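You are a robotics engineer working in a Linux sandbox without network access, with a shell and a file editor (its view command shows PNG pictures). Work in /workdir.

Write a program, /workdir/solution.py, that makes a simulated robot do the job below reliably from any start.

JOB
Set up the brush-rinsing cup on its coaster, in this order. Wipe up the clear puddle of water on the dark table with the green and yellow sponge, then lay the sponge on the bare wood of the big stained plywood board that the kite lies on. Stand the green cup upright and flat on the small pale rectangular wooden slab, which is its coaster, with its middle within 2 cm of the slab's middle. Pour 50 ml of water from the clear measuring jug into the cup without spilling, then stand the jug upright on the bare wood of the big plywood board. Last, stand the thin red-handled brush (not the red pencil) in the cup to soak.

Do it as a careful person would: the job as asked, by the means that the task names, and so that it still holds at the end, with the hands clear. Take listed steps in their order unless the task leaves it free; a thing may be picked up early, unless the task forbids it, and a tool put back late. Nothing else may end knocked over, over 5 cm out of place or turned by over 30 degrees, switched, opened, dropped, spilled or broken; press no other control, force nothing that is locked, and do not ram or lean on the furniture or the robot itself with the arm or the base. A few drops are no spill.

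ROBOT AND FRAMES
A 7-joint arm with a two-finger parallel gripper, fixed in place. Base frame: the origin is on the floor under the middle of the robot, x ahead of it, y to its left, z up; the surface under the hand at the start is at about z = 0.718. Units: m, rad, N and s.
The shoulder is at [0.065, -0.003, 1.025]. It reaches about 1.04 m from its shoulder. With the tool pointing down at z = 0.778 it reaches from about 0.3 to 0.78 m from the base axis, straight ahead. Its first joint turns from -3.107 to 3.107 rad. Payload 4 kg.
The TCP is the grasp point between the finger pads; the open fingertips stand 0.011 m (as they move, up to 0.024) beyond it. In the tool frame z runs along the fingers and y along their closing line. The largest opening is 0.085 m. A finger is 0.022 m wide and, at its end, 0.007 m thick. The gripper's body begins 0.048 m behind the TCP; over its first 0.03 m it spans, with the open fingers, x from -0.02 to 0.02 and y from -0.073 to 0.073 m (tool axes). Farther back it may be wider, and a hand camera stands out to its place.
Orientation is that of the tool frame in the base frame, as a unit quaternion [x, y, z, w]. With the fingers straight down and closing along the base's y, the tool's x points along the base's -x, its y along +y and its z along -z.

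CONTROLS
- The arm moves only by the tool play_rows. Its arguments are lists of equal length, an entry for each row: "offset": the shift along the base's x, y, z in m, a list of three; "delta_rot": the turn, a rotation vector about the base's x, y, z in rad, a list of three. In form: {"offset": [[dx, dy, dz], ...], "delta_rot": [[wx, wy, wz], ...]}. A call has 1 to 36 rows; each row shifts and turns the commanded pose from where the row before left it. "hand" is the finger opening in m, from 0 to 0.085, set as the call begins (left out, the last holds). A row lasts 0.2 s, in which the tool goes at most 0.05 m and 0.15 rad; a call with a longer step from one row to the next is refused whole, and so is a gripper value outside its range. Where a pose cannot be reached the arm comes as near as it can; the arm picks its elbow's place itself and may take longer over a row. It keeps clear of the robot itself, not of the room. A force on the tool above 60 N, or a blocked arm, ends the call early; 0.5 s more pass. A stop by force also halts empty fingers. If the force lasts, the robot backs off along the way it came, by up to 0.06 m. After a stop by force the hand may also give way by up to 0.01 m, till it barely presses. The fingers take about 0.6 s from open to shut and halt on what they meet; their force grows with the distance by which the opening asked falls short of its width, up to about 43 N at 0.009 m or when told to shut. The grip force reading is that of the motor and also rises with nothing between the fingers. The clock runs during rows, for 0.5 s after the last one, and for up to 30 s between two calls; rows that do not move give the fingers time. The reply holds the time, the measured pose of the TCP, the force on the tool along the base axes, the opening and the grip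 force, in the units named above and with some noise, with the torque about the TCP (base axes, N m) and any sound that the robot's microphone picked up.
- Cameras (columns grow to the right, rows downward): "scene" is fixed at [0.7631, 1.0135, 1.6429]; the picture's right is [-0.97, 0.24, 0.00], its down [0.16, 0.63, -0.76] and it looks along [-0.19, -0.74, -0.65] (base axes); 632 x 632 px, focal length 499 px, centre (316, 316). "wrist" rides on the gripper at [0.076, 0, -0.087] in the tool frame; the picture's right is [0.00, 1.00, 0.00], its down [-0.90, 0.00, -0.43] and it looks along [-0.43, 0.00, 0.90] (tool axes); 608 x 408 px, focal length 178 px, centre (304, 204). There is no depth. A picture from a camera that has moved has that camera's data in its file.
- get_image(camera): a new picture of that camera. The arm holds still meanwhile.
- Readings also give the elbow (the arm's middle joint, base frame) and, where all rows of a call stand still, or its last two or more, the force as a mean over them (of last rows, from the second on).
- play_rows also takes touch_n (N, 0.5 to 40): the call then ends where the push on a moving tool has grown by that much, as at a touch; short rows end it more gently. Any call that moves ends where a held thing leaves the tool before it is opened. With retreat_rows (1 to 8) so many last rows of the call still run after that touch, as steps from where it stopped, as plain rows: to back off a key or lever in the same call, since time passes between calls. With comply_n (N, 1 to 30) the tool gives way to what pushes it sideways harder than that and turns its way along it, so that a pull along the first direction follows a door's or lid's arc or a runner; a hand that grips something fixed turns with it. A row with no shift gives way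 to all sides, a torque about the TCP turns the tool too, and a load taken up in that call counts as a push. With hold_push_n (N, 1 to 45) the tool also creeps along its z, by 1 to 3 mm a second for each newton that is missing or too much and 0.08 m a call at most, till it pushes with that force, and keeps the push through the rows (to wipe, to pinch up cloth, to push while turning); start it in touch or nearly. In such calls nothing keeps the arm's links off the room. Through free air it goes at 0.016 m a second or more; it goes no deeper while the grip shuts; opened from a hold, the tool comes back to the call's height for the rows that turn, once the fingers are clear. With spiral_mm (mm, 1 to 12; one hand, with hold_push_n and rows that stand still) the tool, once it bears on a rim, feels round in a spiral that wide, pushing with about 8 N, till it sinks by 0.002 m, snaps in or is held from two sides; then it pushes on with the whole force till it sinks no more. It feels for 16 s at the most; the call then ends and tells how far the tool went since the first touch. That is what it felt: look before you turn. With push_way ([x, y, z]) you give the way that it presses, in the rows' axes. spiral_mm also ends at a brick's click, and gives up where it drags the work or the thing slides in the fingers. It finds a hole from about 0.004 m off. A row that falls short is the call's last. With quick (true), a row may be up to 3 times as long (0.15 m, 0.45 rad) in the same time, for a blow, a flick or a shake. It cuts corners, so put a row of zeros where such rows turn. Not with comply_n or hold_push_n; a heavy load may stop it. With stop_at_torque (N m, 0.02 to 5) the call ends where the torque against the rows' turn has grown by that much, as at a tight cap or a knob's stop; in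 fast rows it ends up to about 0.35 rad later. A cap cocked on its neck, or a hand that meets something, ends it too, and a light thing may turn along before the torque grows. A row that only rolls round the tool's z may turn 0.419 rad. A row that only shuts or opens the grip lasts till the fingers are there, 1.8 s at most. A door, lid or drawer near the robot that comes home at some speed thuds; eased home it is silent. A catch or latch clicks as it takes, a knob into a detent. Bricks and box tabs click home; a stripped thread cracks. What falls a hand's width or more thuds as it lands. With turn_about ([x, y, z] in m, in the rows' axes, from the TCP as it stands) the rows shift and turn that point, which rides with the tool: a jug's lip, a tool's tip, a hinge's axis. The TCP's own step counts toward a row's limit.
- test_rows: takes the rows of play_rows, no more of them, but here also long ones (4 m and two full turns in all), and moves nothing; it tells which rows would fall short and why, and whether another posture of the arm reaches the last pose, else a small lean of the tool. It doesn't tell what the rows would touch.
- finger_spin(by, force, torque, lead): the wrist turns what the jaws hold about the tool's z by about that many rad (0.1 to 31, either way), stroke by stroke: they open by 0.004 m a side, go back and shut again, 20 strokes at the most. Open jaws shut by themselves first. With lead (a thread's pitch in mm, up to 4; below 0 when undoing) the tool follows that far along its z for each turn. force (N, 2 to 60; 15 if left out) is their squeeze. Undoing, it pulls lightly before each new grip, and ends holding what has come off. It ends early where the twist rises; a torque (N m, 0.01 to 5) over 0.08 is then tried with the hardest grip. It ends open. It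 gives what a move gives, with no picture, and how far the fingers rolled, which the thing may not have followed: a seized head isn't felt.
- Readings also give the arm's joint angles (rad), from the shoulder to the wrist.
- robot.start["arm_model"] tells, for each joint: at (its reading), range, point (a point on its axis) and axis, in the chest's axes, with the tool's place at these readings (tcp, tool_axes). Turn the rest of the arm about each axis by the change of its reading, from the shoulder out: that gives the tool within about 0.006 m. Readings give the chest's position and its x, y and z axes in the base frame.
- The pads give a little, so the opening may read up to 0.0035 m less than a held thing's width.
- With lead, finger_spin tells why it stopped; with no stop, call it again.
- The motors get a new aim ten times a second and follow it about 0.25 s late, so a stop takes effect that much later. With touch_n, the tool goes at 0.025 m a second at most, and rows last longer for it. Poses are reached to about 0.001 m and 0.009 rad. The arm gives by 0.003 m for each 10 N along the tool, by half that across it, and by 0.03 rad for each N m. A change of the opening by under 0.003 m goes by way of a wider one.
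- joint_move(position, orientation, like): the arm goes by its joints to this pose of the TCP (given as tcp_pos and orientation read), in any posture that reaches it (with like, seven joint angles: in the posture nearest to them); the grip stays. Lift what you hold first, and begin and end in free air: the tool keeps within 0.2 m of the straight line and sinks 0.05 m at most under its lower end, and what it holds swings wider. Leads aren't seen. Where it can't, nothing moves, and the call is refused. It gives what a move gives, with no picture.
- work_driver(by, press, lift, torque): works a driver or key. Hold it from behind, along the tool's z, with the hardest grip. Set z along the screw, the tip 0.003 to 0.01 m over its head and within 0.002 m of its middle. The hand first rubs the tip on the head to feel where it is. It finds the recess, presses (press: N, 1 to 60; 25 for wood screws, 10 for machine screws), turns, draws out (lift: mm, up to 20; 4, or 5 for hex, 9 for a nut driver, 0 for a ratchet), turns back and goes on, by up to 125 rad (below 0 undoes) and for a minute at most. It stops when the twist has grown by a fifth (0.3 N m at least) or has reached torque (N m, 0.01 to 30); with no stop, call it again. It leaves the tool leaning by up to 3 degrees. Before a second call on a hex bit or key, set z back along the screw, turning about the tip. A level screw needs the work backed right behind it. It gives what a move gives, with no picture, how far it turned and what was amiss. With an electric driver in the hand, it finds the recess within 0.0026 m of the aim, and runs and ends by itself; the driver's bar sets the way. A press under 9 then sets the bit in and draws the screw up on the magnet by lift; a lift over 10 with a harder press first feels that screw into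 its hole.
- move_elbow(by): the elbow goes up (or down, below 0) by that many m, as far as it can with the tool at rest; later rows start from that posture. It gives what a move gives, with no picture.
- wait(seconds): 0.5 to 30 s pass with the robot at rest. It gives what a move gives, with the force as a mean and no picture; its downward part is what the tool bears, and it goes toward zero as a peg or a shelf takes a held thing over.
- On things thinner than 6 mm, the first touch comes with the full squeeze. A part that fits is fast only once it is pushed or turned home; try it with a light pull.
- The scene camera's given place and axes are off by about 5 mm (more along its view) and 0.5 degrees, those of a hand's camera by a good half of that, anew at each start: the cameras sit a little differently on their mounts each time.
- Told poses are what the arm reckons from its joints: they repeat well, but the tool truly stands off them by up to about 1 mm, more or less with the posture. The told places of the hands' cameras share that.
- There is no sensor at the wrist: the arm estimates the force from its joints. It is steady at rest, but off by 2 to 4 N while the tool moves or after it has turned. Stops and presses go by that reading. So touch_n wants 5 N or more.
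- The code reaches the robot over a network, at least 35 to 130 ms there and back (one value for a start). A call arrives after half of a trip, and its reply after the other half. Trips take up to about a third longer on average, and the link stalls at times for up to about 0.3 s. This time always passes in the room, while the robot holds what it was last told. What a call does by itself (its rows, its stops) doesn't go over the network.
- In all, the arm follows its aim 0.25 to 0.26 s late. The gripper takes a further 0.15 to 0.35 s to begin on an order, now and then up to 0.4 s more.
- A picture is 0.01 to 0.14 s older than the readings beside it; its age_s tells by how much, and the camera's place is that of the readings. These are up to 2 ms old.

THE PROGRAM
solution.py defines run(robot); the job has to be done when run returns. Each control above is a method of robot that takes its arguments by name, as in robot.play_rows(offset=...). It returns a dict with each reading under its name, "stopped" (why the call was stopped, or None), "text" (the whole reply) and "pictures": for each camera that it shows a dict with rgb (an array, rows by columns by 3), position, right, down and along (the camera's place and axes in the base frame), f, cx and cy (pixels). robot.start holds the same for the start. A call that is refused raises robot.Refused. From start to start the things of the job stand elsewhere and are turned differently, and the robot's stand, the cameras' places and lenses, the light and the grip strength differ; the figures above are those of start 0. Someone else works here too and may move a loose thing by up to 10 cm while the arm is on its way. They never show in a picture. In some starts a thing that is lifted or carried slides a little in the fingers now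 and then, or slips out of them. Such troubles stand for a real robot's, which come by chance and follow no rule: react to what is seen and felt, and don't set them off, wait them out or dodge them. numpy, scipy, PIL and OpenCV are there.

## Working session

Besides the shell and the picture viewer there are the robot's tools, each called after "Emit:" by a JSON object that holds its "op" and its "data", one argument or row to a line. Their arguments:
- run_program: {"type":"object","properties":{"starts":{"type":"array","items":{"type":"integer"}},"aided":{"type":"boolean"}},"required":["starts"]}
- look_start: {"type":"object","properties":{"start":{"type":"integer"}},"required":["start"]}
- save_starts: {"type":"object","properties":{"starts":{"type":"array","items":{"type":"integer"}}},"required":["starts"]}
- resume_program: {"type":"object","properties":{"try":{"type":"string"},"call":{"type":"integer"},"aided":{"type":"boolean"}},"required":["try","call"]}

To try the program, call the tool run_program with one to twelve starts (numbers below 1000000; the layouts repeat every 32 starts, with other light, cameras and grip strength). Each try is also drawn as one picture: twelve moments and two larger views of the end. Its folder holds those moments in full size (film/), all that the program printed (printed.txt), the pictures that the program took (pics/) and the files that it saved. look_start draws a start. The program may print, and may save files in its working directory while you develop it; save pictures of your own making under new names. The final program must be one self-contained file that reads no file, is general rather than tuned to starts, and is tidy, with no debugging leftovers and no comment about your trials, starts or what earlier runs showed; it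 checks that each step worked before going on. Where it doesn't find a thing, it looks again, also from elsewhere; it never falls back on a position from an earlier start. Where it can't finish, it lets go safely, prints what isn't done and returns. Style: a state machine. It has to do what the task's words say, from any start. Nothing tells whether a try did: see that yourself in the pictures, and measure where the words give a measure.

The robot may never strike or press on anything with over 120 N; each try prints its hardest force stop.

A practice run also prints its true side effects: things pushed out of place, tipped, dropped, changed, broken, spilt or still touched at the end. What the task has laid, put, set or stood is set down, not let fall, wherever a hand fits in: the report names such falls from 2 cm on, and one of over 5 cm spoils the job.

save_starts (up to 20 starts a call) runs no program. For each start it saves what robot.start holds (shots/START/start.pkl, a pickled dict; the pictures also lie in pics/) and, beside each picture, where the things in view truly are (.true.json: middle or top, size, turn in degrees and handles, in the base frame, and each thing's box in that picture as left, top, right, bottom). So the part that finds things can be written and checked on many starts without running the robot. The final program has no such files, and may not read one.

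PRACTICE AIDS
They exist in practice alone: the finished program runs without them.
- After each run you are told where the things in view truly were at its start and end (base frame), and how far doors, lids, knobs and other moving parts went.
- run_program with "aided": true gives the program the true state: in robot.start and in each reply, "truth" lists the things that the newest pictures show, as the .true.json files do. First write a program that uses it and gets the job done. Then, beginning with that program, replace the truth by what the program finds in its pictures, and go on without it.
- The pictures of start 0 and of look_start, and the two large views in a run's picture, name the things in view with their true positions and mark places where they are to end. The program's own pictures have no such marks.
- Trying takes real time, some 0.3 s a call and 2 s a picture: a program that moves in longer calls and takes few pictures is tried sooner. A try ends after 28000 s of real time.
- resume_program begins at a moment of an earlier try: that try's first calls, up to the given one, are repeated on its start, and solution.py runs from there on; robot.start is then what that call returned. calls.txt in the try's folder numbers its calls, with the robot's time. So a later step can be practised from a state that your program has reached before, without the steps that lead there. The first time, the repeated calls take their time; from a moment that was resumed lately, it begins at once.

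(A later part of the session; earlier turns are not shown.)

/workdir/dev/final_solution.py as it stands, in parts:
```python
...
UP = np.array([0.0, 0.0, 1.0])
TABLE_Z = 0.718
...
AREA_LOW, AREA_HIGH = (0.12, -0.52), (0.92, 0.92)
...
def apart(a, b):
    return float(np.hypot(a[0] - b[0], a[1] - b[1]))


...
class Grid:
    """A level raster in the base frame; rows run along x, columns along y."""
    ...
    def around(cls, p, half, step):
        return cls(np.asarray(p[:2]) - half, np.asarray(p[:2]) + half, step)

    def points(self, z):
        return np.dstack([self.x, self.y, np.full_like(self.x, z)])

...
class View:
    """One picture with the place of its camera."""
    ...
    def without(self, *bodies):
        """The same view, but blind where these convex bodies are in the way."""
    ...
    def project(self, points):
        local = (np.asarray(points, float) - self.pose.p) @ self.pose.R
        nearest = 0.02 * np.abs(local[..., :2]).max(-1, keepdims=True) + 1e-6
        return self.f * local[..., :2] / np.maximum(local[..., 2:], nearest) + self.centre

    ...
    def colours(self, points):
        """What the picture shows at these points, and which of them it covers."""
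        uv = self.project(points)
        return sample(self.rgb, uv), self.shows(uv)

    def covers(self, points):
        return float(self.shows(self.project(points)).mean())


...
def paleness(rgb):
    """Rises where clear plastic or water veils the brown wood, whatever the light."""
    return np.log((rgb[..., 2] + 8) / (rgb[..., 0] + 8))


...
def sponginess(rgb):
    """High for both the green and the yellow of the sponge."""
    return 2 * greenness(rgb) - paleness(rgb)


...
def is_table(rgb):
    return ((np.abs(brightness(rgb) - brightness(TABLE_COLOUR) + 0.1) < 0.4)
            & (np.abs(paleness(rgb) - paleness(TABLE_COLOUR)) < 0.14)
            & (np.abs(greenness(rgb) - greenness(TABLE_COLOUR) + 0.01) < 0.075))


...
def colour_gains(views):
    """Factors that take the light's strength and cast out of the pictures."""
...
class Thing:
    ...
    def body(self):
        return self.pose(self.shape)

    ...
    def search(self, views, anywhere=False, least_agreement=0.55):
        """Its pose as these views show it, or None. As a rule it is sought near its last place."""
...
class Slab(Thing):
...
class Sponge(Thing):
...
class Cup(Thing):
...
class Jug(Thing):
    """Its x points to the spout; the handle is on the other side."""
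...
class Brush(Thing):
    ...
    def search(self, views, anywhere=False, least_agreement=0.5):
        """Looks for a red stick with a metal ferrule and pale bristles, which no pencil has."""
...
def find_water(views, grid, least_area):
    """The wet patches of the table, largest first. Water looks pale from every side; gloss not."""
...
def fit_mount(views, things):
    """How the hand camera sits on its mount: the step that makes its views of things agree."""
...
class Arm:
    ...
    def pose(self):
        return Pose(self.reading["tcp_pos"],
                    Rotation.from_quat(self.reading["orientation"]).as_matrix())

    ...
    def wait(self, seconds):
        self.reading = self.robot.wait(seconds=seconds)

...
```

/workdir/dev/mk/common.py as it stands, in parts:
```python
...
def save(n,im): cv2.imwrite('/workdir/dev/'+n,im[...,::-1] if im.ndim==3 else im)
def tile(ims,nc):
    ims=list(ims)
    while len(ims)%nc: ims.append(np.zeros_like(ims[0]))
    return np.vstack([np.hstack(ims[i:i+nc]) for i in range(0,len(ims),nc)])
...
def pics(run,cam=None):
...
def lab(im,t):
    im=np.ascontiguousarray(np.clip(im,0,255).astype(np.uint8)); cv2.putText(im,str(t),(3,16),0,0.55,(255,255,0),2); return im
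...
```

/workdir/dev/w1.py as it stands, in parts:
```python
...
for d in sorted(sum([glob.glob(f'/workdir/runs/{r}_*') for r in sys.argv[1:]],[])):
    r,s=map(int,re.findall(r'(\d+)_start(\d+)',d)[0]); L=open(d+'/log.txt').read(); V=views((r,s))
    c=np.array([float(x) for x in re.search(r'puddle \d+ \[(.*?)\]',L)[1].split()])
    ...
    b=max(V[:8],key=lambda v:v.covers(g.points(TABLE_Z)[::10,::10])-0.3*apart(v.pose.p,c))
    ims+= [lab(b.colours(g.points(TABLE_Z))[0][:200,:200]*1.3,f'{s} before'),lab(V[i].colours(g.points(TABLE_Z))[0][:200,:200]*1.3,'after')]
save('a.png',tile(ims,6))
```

View /workdir/dev/a.png

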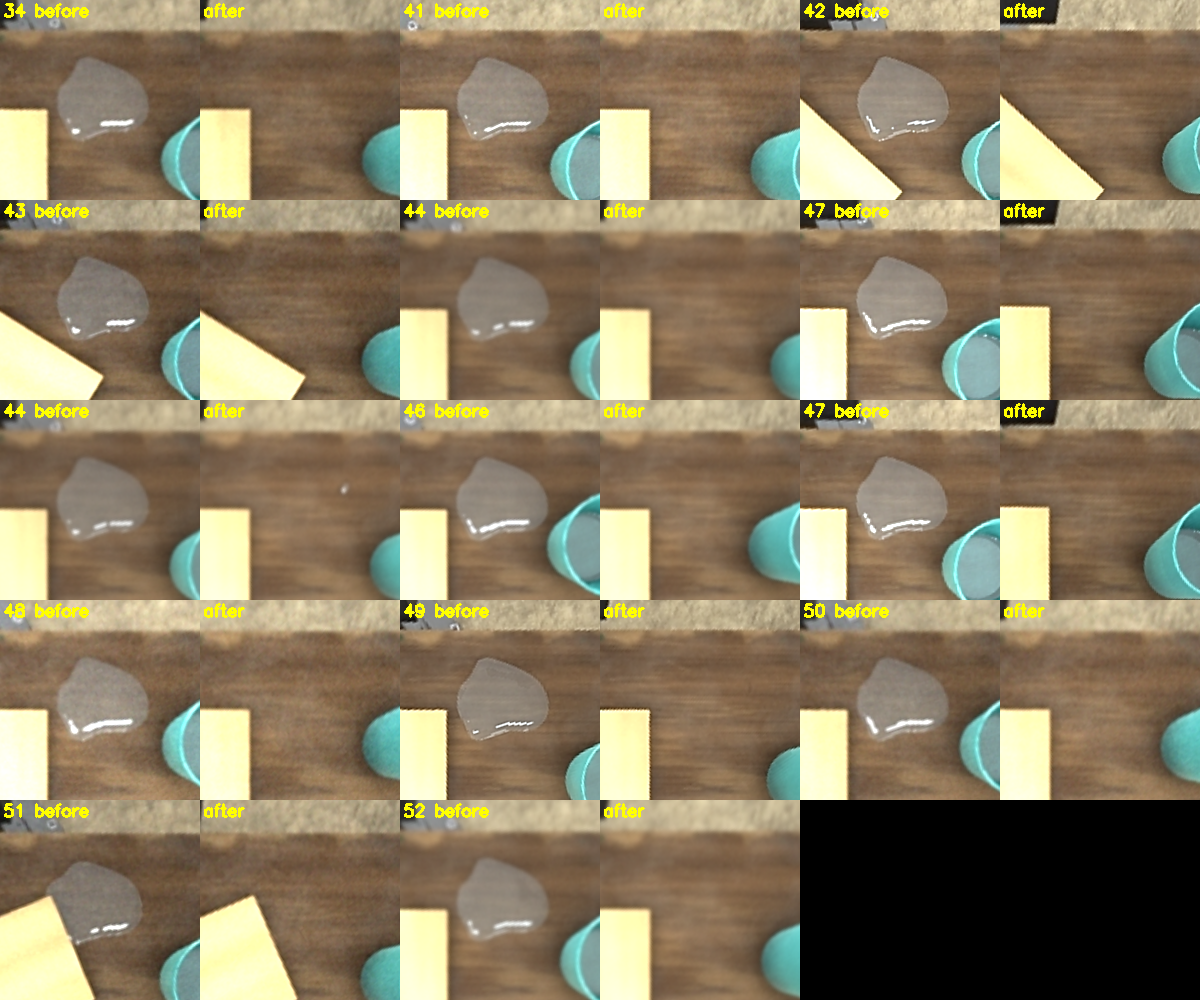

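View /workdir/runs/028_start70/film.png

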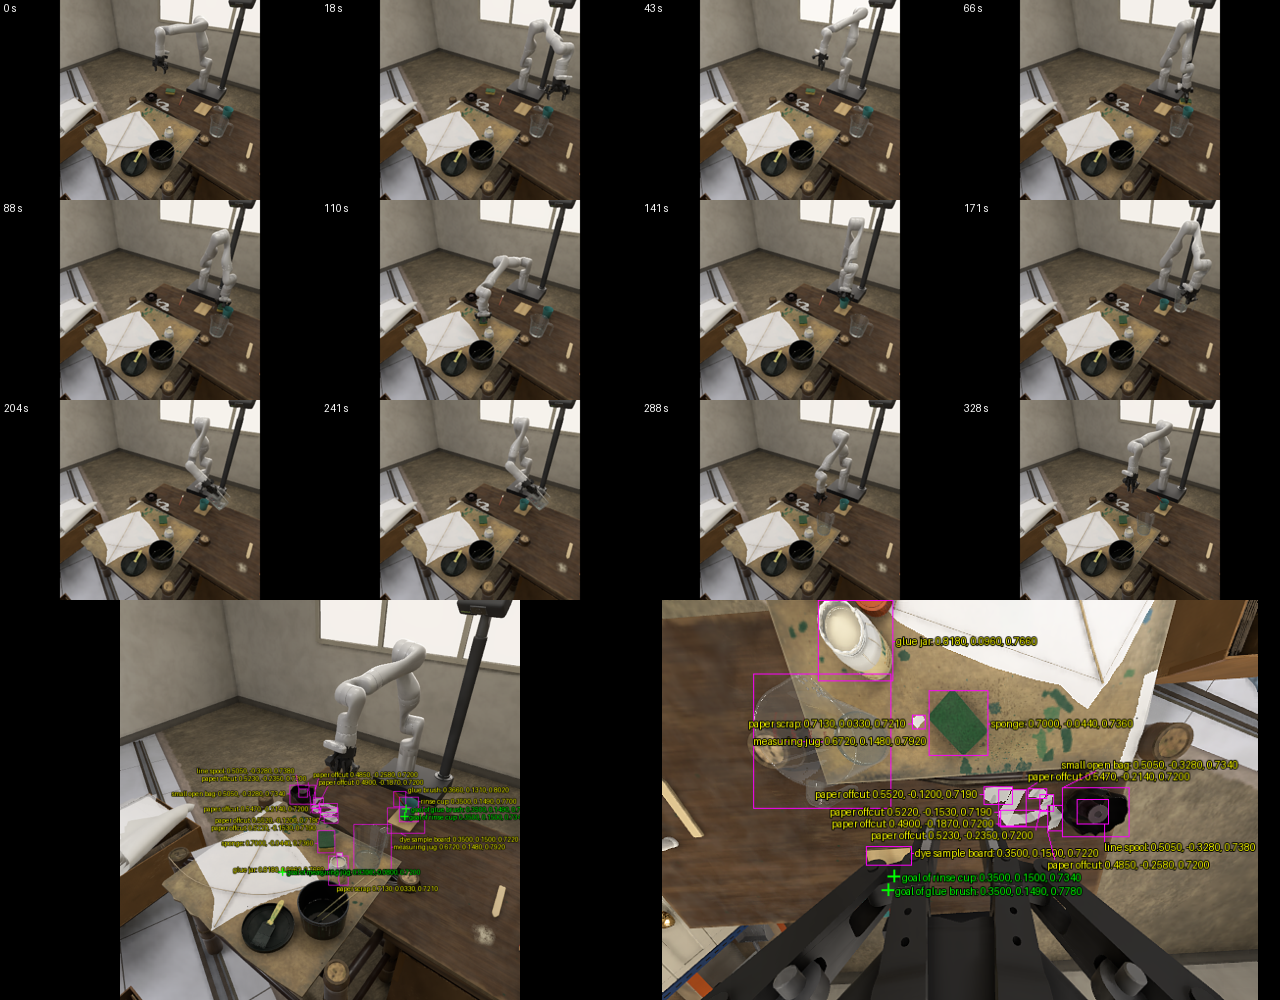

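```bash
cd /workdir/dev; rm a.png; cat > w5.py <<'E'
from common import *
import final_solution as F,sys,re
from final_solution import *
ims=[];ends=[]
for d in sorted(glob.glob(f'/workdir/runs/{sys.argv[1]}_*')):
    r,s=map(int,re.findall(r'(\d+)_start(\d+)',d)[0]); P=pics((r,s),'wrist')[1:]
    g=colour_gains([View(p,gap=.085) for p in P[:5]]); V=[View(p,None,g,.085) for p in P]
    slab=Slab(); th=[slab,Cup(slab),Jug(),Sponge(slab)]
    for t in th[:2]: t.pose=next(p for p in (t.search([v]) for v in V[:5]) if p)
    m=fit_mount(V[:8],th[:2]); V=[View(p,m,g,.085) for p in P]
    for t in th: t.pose=t.search(V[:8]) or t.pose
    U=[v.without(*[t.body() for t in th if t.pose]) for v in V[:8]]
    c=find_water(U,Grid(AREA_LOW,AREA_HIGH,0.002),0.0018)[0].mean(0)
    G=Grid.around(c,0.1,0.001); pts=G.points(TABLE_Z)
    key=lambda v:v.covers(pts[::10,::10])-0.3*apart(v.pose.p,c)
    b=max(V[:8],key=key); a=max([v for v in V[17:] if v.pose.p[2]>1.04],key=key)
    ims+= [lab(b.colours(pts)[0][:200,:200]*1.3,f'{s} before'),lab(a.colours(pts)[0][:200,:200]*1.3,f'after {V.index(a)}')]
    for v,p,w in ((V[-4],slab.pose.p+0.07*UP,75),(V[-2],None,110)):
        u=v.project(p) if p is not None else np.array([345.,130.])
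        ends.append(lab(cv2.resize(cv2.getRectSubPix(v.rgb,(2*w,2*w),tuple(map(float,u))),(250,250),interpolation=cv2.INTER_CUBIC)*1.15,s))
save('a.png',tile(ims,6)); save('b.png',tile(ends,6))
E
python w5.py 028
```

```text
(no output)
```

View /workdir/dev/a.png

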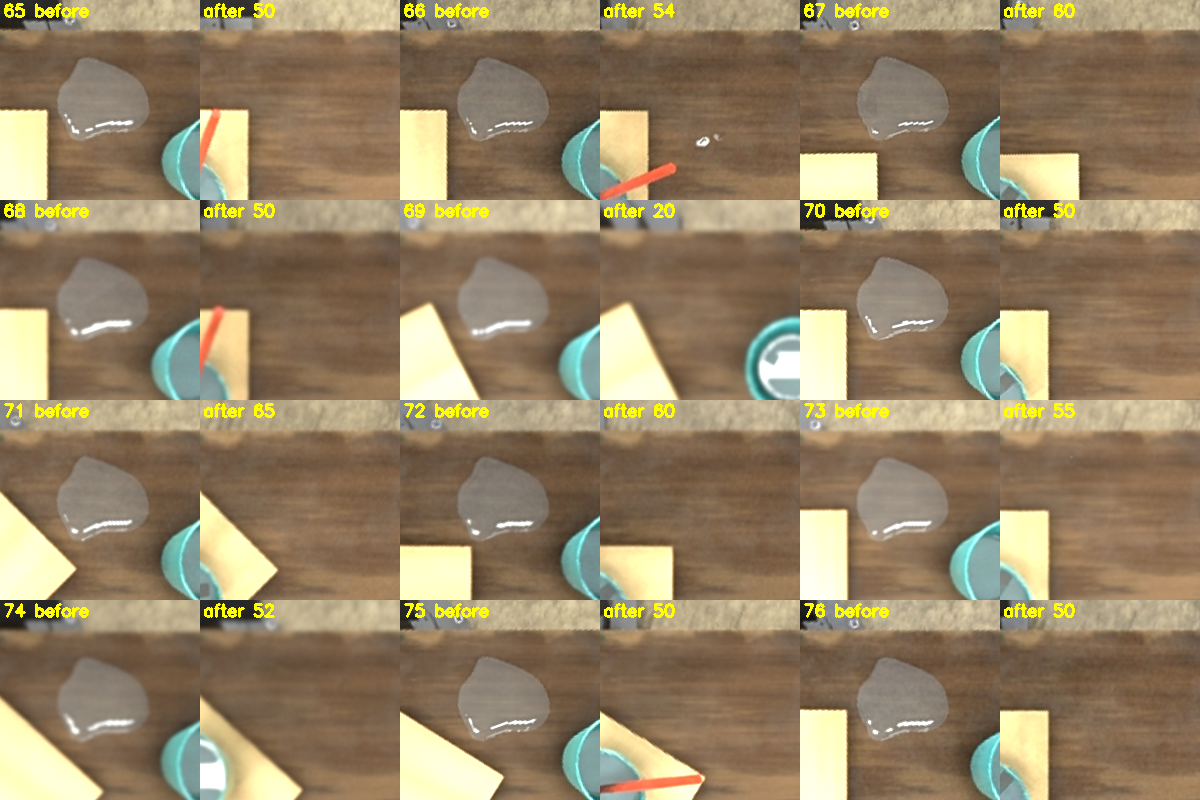

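View /workdir/dev/b.png

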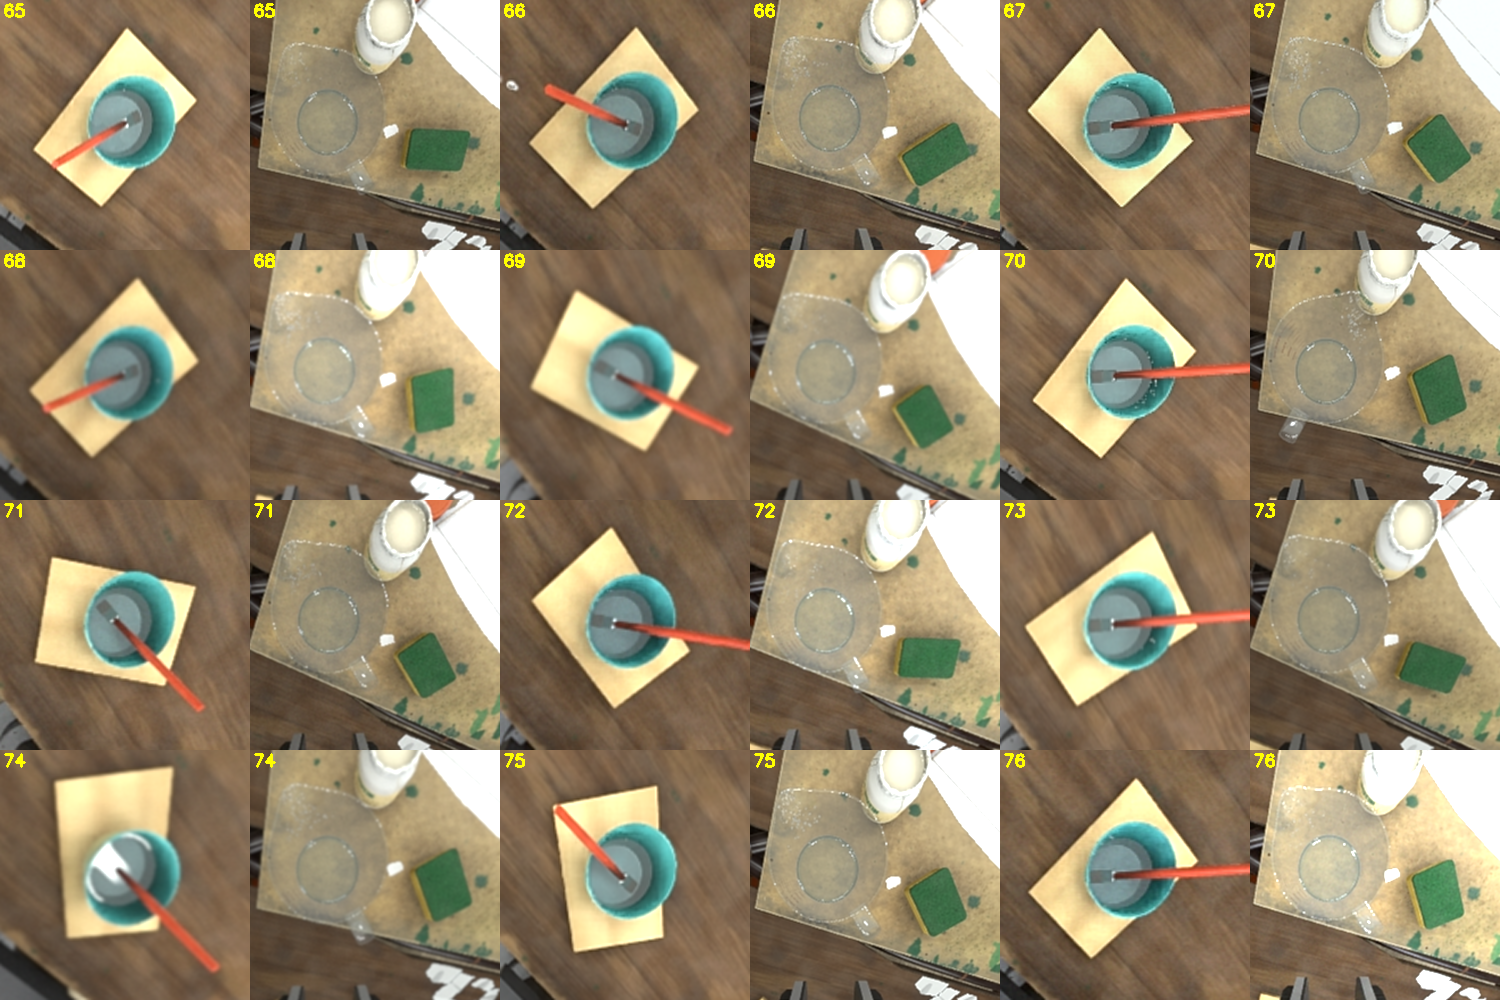

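```bash
cd /workdir/dev; cat > w6.py <<'E'
from common import *
from final_solution import *
P=pics((28,66),'wrist')[1:]
g=colour_gains([View(p,gap=.085) for p in P[:5]]); V=[View(p,None,g,None) for p in P]
c=np.array([0.262,0.307]); G=Grid.around(c,0.1,0.001); pts=G.points(TABLE_Z)
ims=[lab(v.colours(pts)[0][:200,:200]*1.3,P[i]['name'][:3]) for i,v in enumerate(V) if 6<i<42 and v.covers(pts[::10,::10])>0.7]
save('a.png',tile(ims,7))
E
python w6.py; sed -n 25,62p ../runs/028_start66/calls.txt | cut -c1-130
```

```text
25 48.6 s get_image
26 51.2 s play_rows
27 51.3 s get_image
28 52.7 s play_rows
29 54.5 s play_rows
30 54.6 s get_image
31 59.4 s play_rows
32 59.5 s get_image
33 61.5 s play_rows
34 61.6 s get_image
35 68.5 s play_rows
36 71.1 s play_rows
37 73.2 s wait
38 78.8 s play_rows
39 84.3 s play_rows
40 86.1 s play_rows
41 88.1 s play_rows
42 88.2 s get_image
43 90.6 s play_rows
44 90.8 s get_image
45 96.1 s play_rows
46 96.2 s get_image
47 98.8 s play_rows
48 101.6 s play_rows
49 102.4 s play_rows
50 103.8 s play_rows
51 106.2 s play_rows
52 111.4 s play_rows
53 111.4 s get_image
54 114.6 s play_rows
55 114.7 s get_image
56 117.2 s play_rows
57 117.3 s get_image
58 120.3 s play_rows
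59 120.4 s get_image
60 122.0 s play_rows
61 122.1 s get_image
62 124.7 s play_rows
```

View /workdir/dev/a.png

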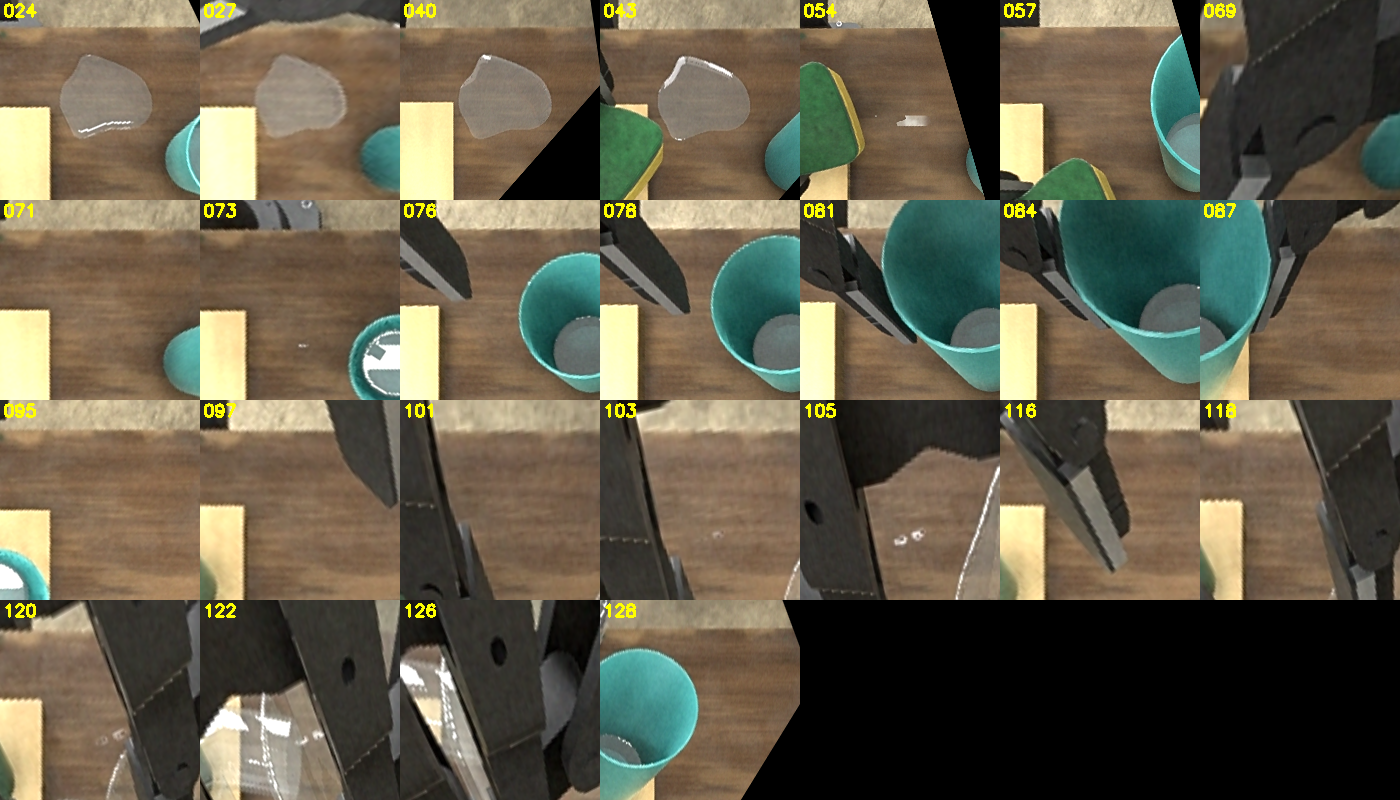

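```bash
cd /workdir/dev; cat > w7.py <<'E'
from common import *
import sys,re
from final_solution import *
ims=[]
for d in sorted(glob.glob(f'/workdir/runs/{sys.argv[1]}_*')):
    r,s=map(int,re.findall(r'(\d+)_start(\d+)',d)[0]); P=pics((r,s),'wrist')[1:]
    g=colour_gains([View(p,gap=.085) for p in P[:5]]); V=[View(p,None,g,.085) for p in P]
    slab=Slab(); th=[slab,Cup(slab),Jug(),Sponge(slab)]
    for t in th[:2]: t.pose=next(p for p in (t.search([v]) for v in V[:5]) if p)
    m=fit_mount(V[:8],th[:2]); V=[View(p,m,g,.085) for p in P]
    for t in th: t.pose=t.search(V[:8]) or t.pose
    U=[v.without(*[t.body() for t in th if t.pose]) for v in V[:8]]
    pud=find_water(U,Grid(AREA_LOW,AREA_HIGH,0.002),0.0018)[0]; c=pud.mean(0)
    G=Grid.around(c,0.08,0.0008); pts=G.points(TABLE_Z)[:200,:200]; pp=np.c_[pud,np.full(len(pud),TABLE_Z)]
    L=[]
    for v in V[13:]:
        rgb,seen=v.colours(pp)
        if (is_table(rgb)&seen).mean()>0.88:
            im,sn=v.colours(pts); im=im*sn[...,None]; L.append(im)
    L=np.array(L); ok=(np.abs(sponginess(L))<0.25)&(paleness(L)<0.1)
    k=(L[...,2]*ok).argmax(0); im=np.take_along_axis(L,k[None,...,None],0)[0]
    ims+=[lab(L[0]*1.3,f'{s} first'),lab(im*1.3,f'max of {len(L)}')]
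save('a.png',tile(ims,6))
E
rm a.png; python w7.py 028
```

```text
(no output)
```

View /workdir/dev/a.png

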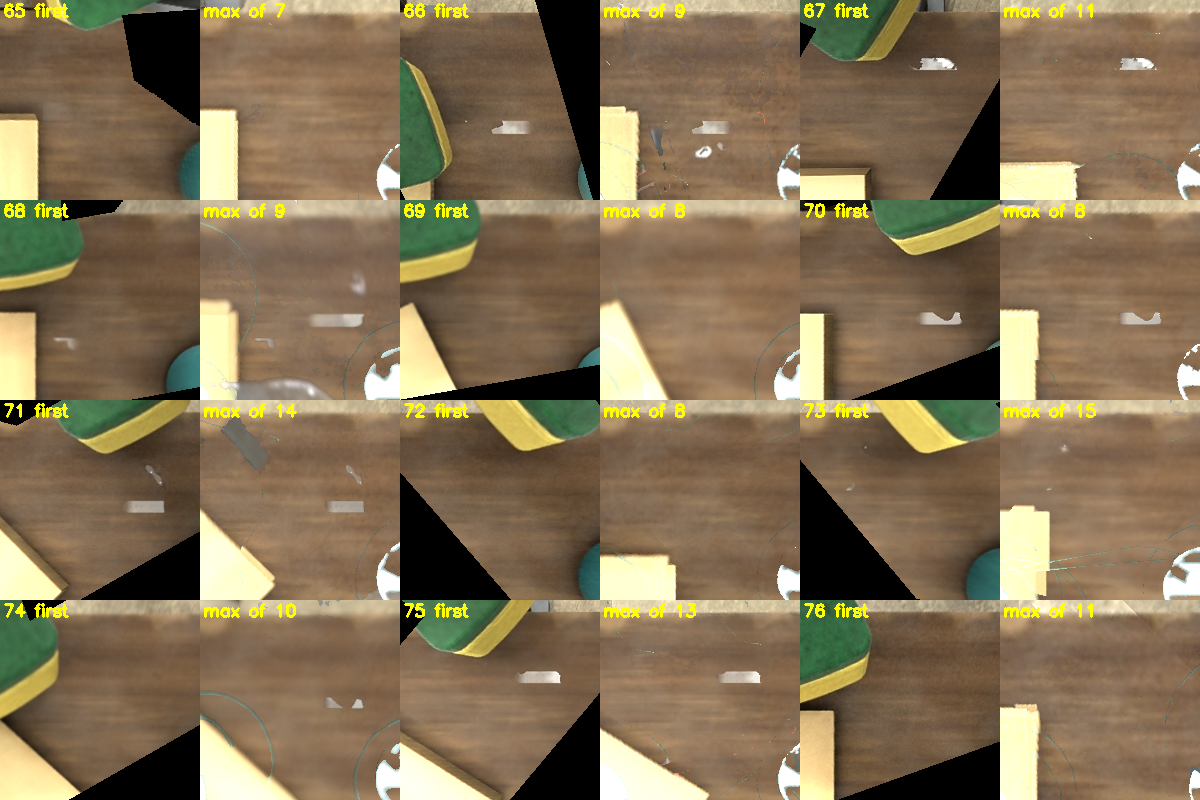

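```bash
cd /workdir; cmp solution.py dev/final_solution.py && cmp solution.py runs/028_start66/solution.py && echo same; cat > solution.py <<'E'
def run(robot):
    robot.get_image(camera="wrist")
    for s in (5,5,10,10,15,15,30,30,30):
        robot.wait(seconds=s); robot.get_image(camera="wrist")
E
```

```text
same
```

Emit:
{"op": "resume_program", "data": {
  "try": "028_start66",
  "call": 42
}}

```text
start 66: the program ran to its end; ended at 244 s after 19 calls; force stops 0; side effects: sponge is still touched; picture: runs/029_start66/film.png
truly, at the start (base frame, m): sponge middle [0.352, -0.165, 0.734]; plywood work board top [0.91, -0.03, 0.72], turned -90.0 degrees; rinse cup middle [0.32, 0.4, 0.761], turned -90.0 degrees; dye sample board middle [0.35, 0.2, 0.722], turned -90.0 degrees; measuring jug middle [0.555, 0.447, 0.79], turned 32.0 degrees; glue brush middle [0.452, 0.015, 0.721], turned -57.0 degrees
truly, at the end (base frame, m): sponge middle [0.286, 0.222, 0.765]; plywood work board top [0.91, -0.03, 0.72], turned -90.0 degrees; rinse cup middle [0.32, 0.4, 0.761], turned -90.0 degrees; dye sample board middle [0.35, 0.2, 0.722], turned -90.0 degrees; measuring jug middle [0.555, 0.447, 0.79], turned 32.0 degrees; paper offcut middle [0.522, -0.103, 0.719], its own corners [[0.5, -0.073, 0.718], [0.469, -0.096, 0.718], [0.558, -0.136, 0.718], [0.555, -0.103, 0.718]], 100% lying open; paper offcut middle [0.49, -0.137, 0.72], its own corners [[0.468, -0.098, 0.718], [0.478, -0.15, 0.722], [0.507, -0.18, 0.718], [0.499, -0.076, 0.718]], 100% lying open
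```

```bash
cd /workdir; cp dev/final_solution.py solution.py; cd dev; cat > w8.py <<'E'
from common import *
from final_solution import *
P=pics((29,66),'wrist')[-10:]
V=[View(p) for p in P]
c=np.array([0.262,0.307]); G=Grid.around(c,0.08,0.0007); pts=G.points(TABLE_Z)
save('a.png',tile([lab(v.colours(pts)[0][:220,:220]*1.3,f'+{t}s') for t,v in zip((0,5,10,20,30,45,60,90,120,150),V)],5))
E
rm a.png; python w8.py
```

```text
(no output)
```

View /workdir/dev/a.png

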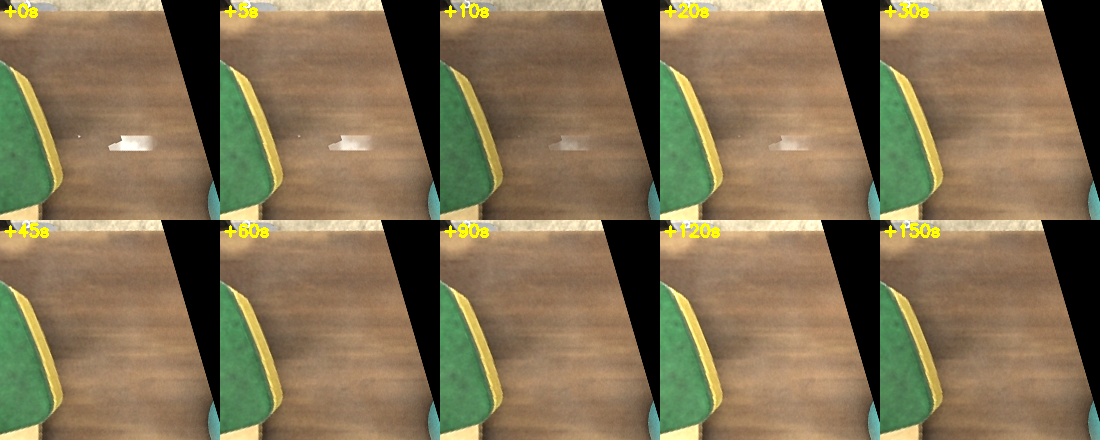

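```bash
cd /workdir; cmp solution.py runs/028_start66/solution.py && echo same
```

```text
same
```

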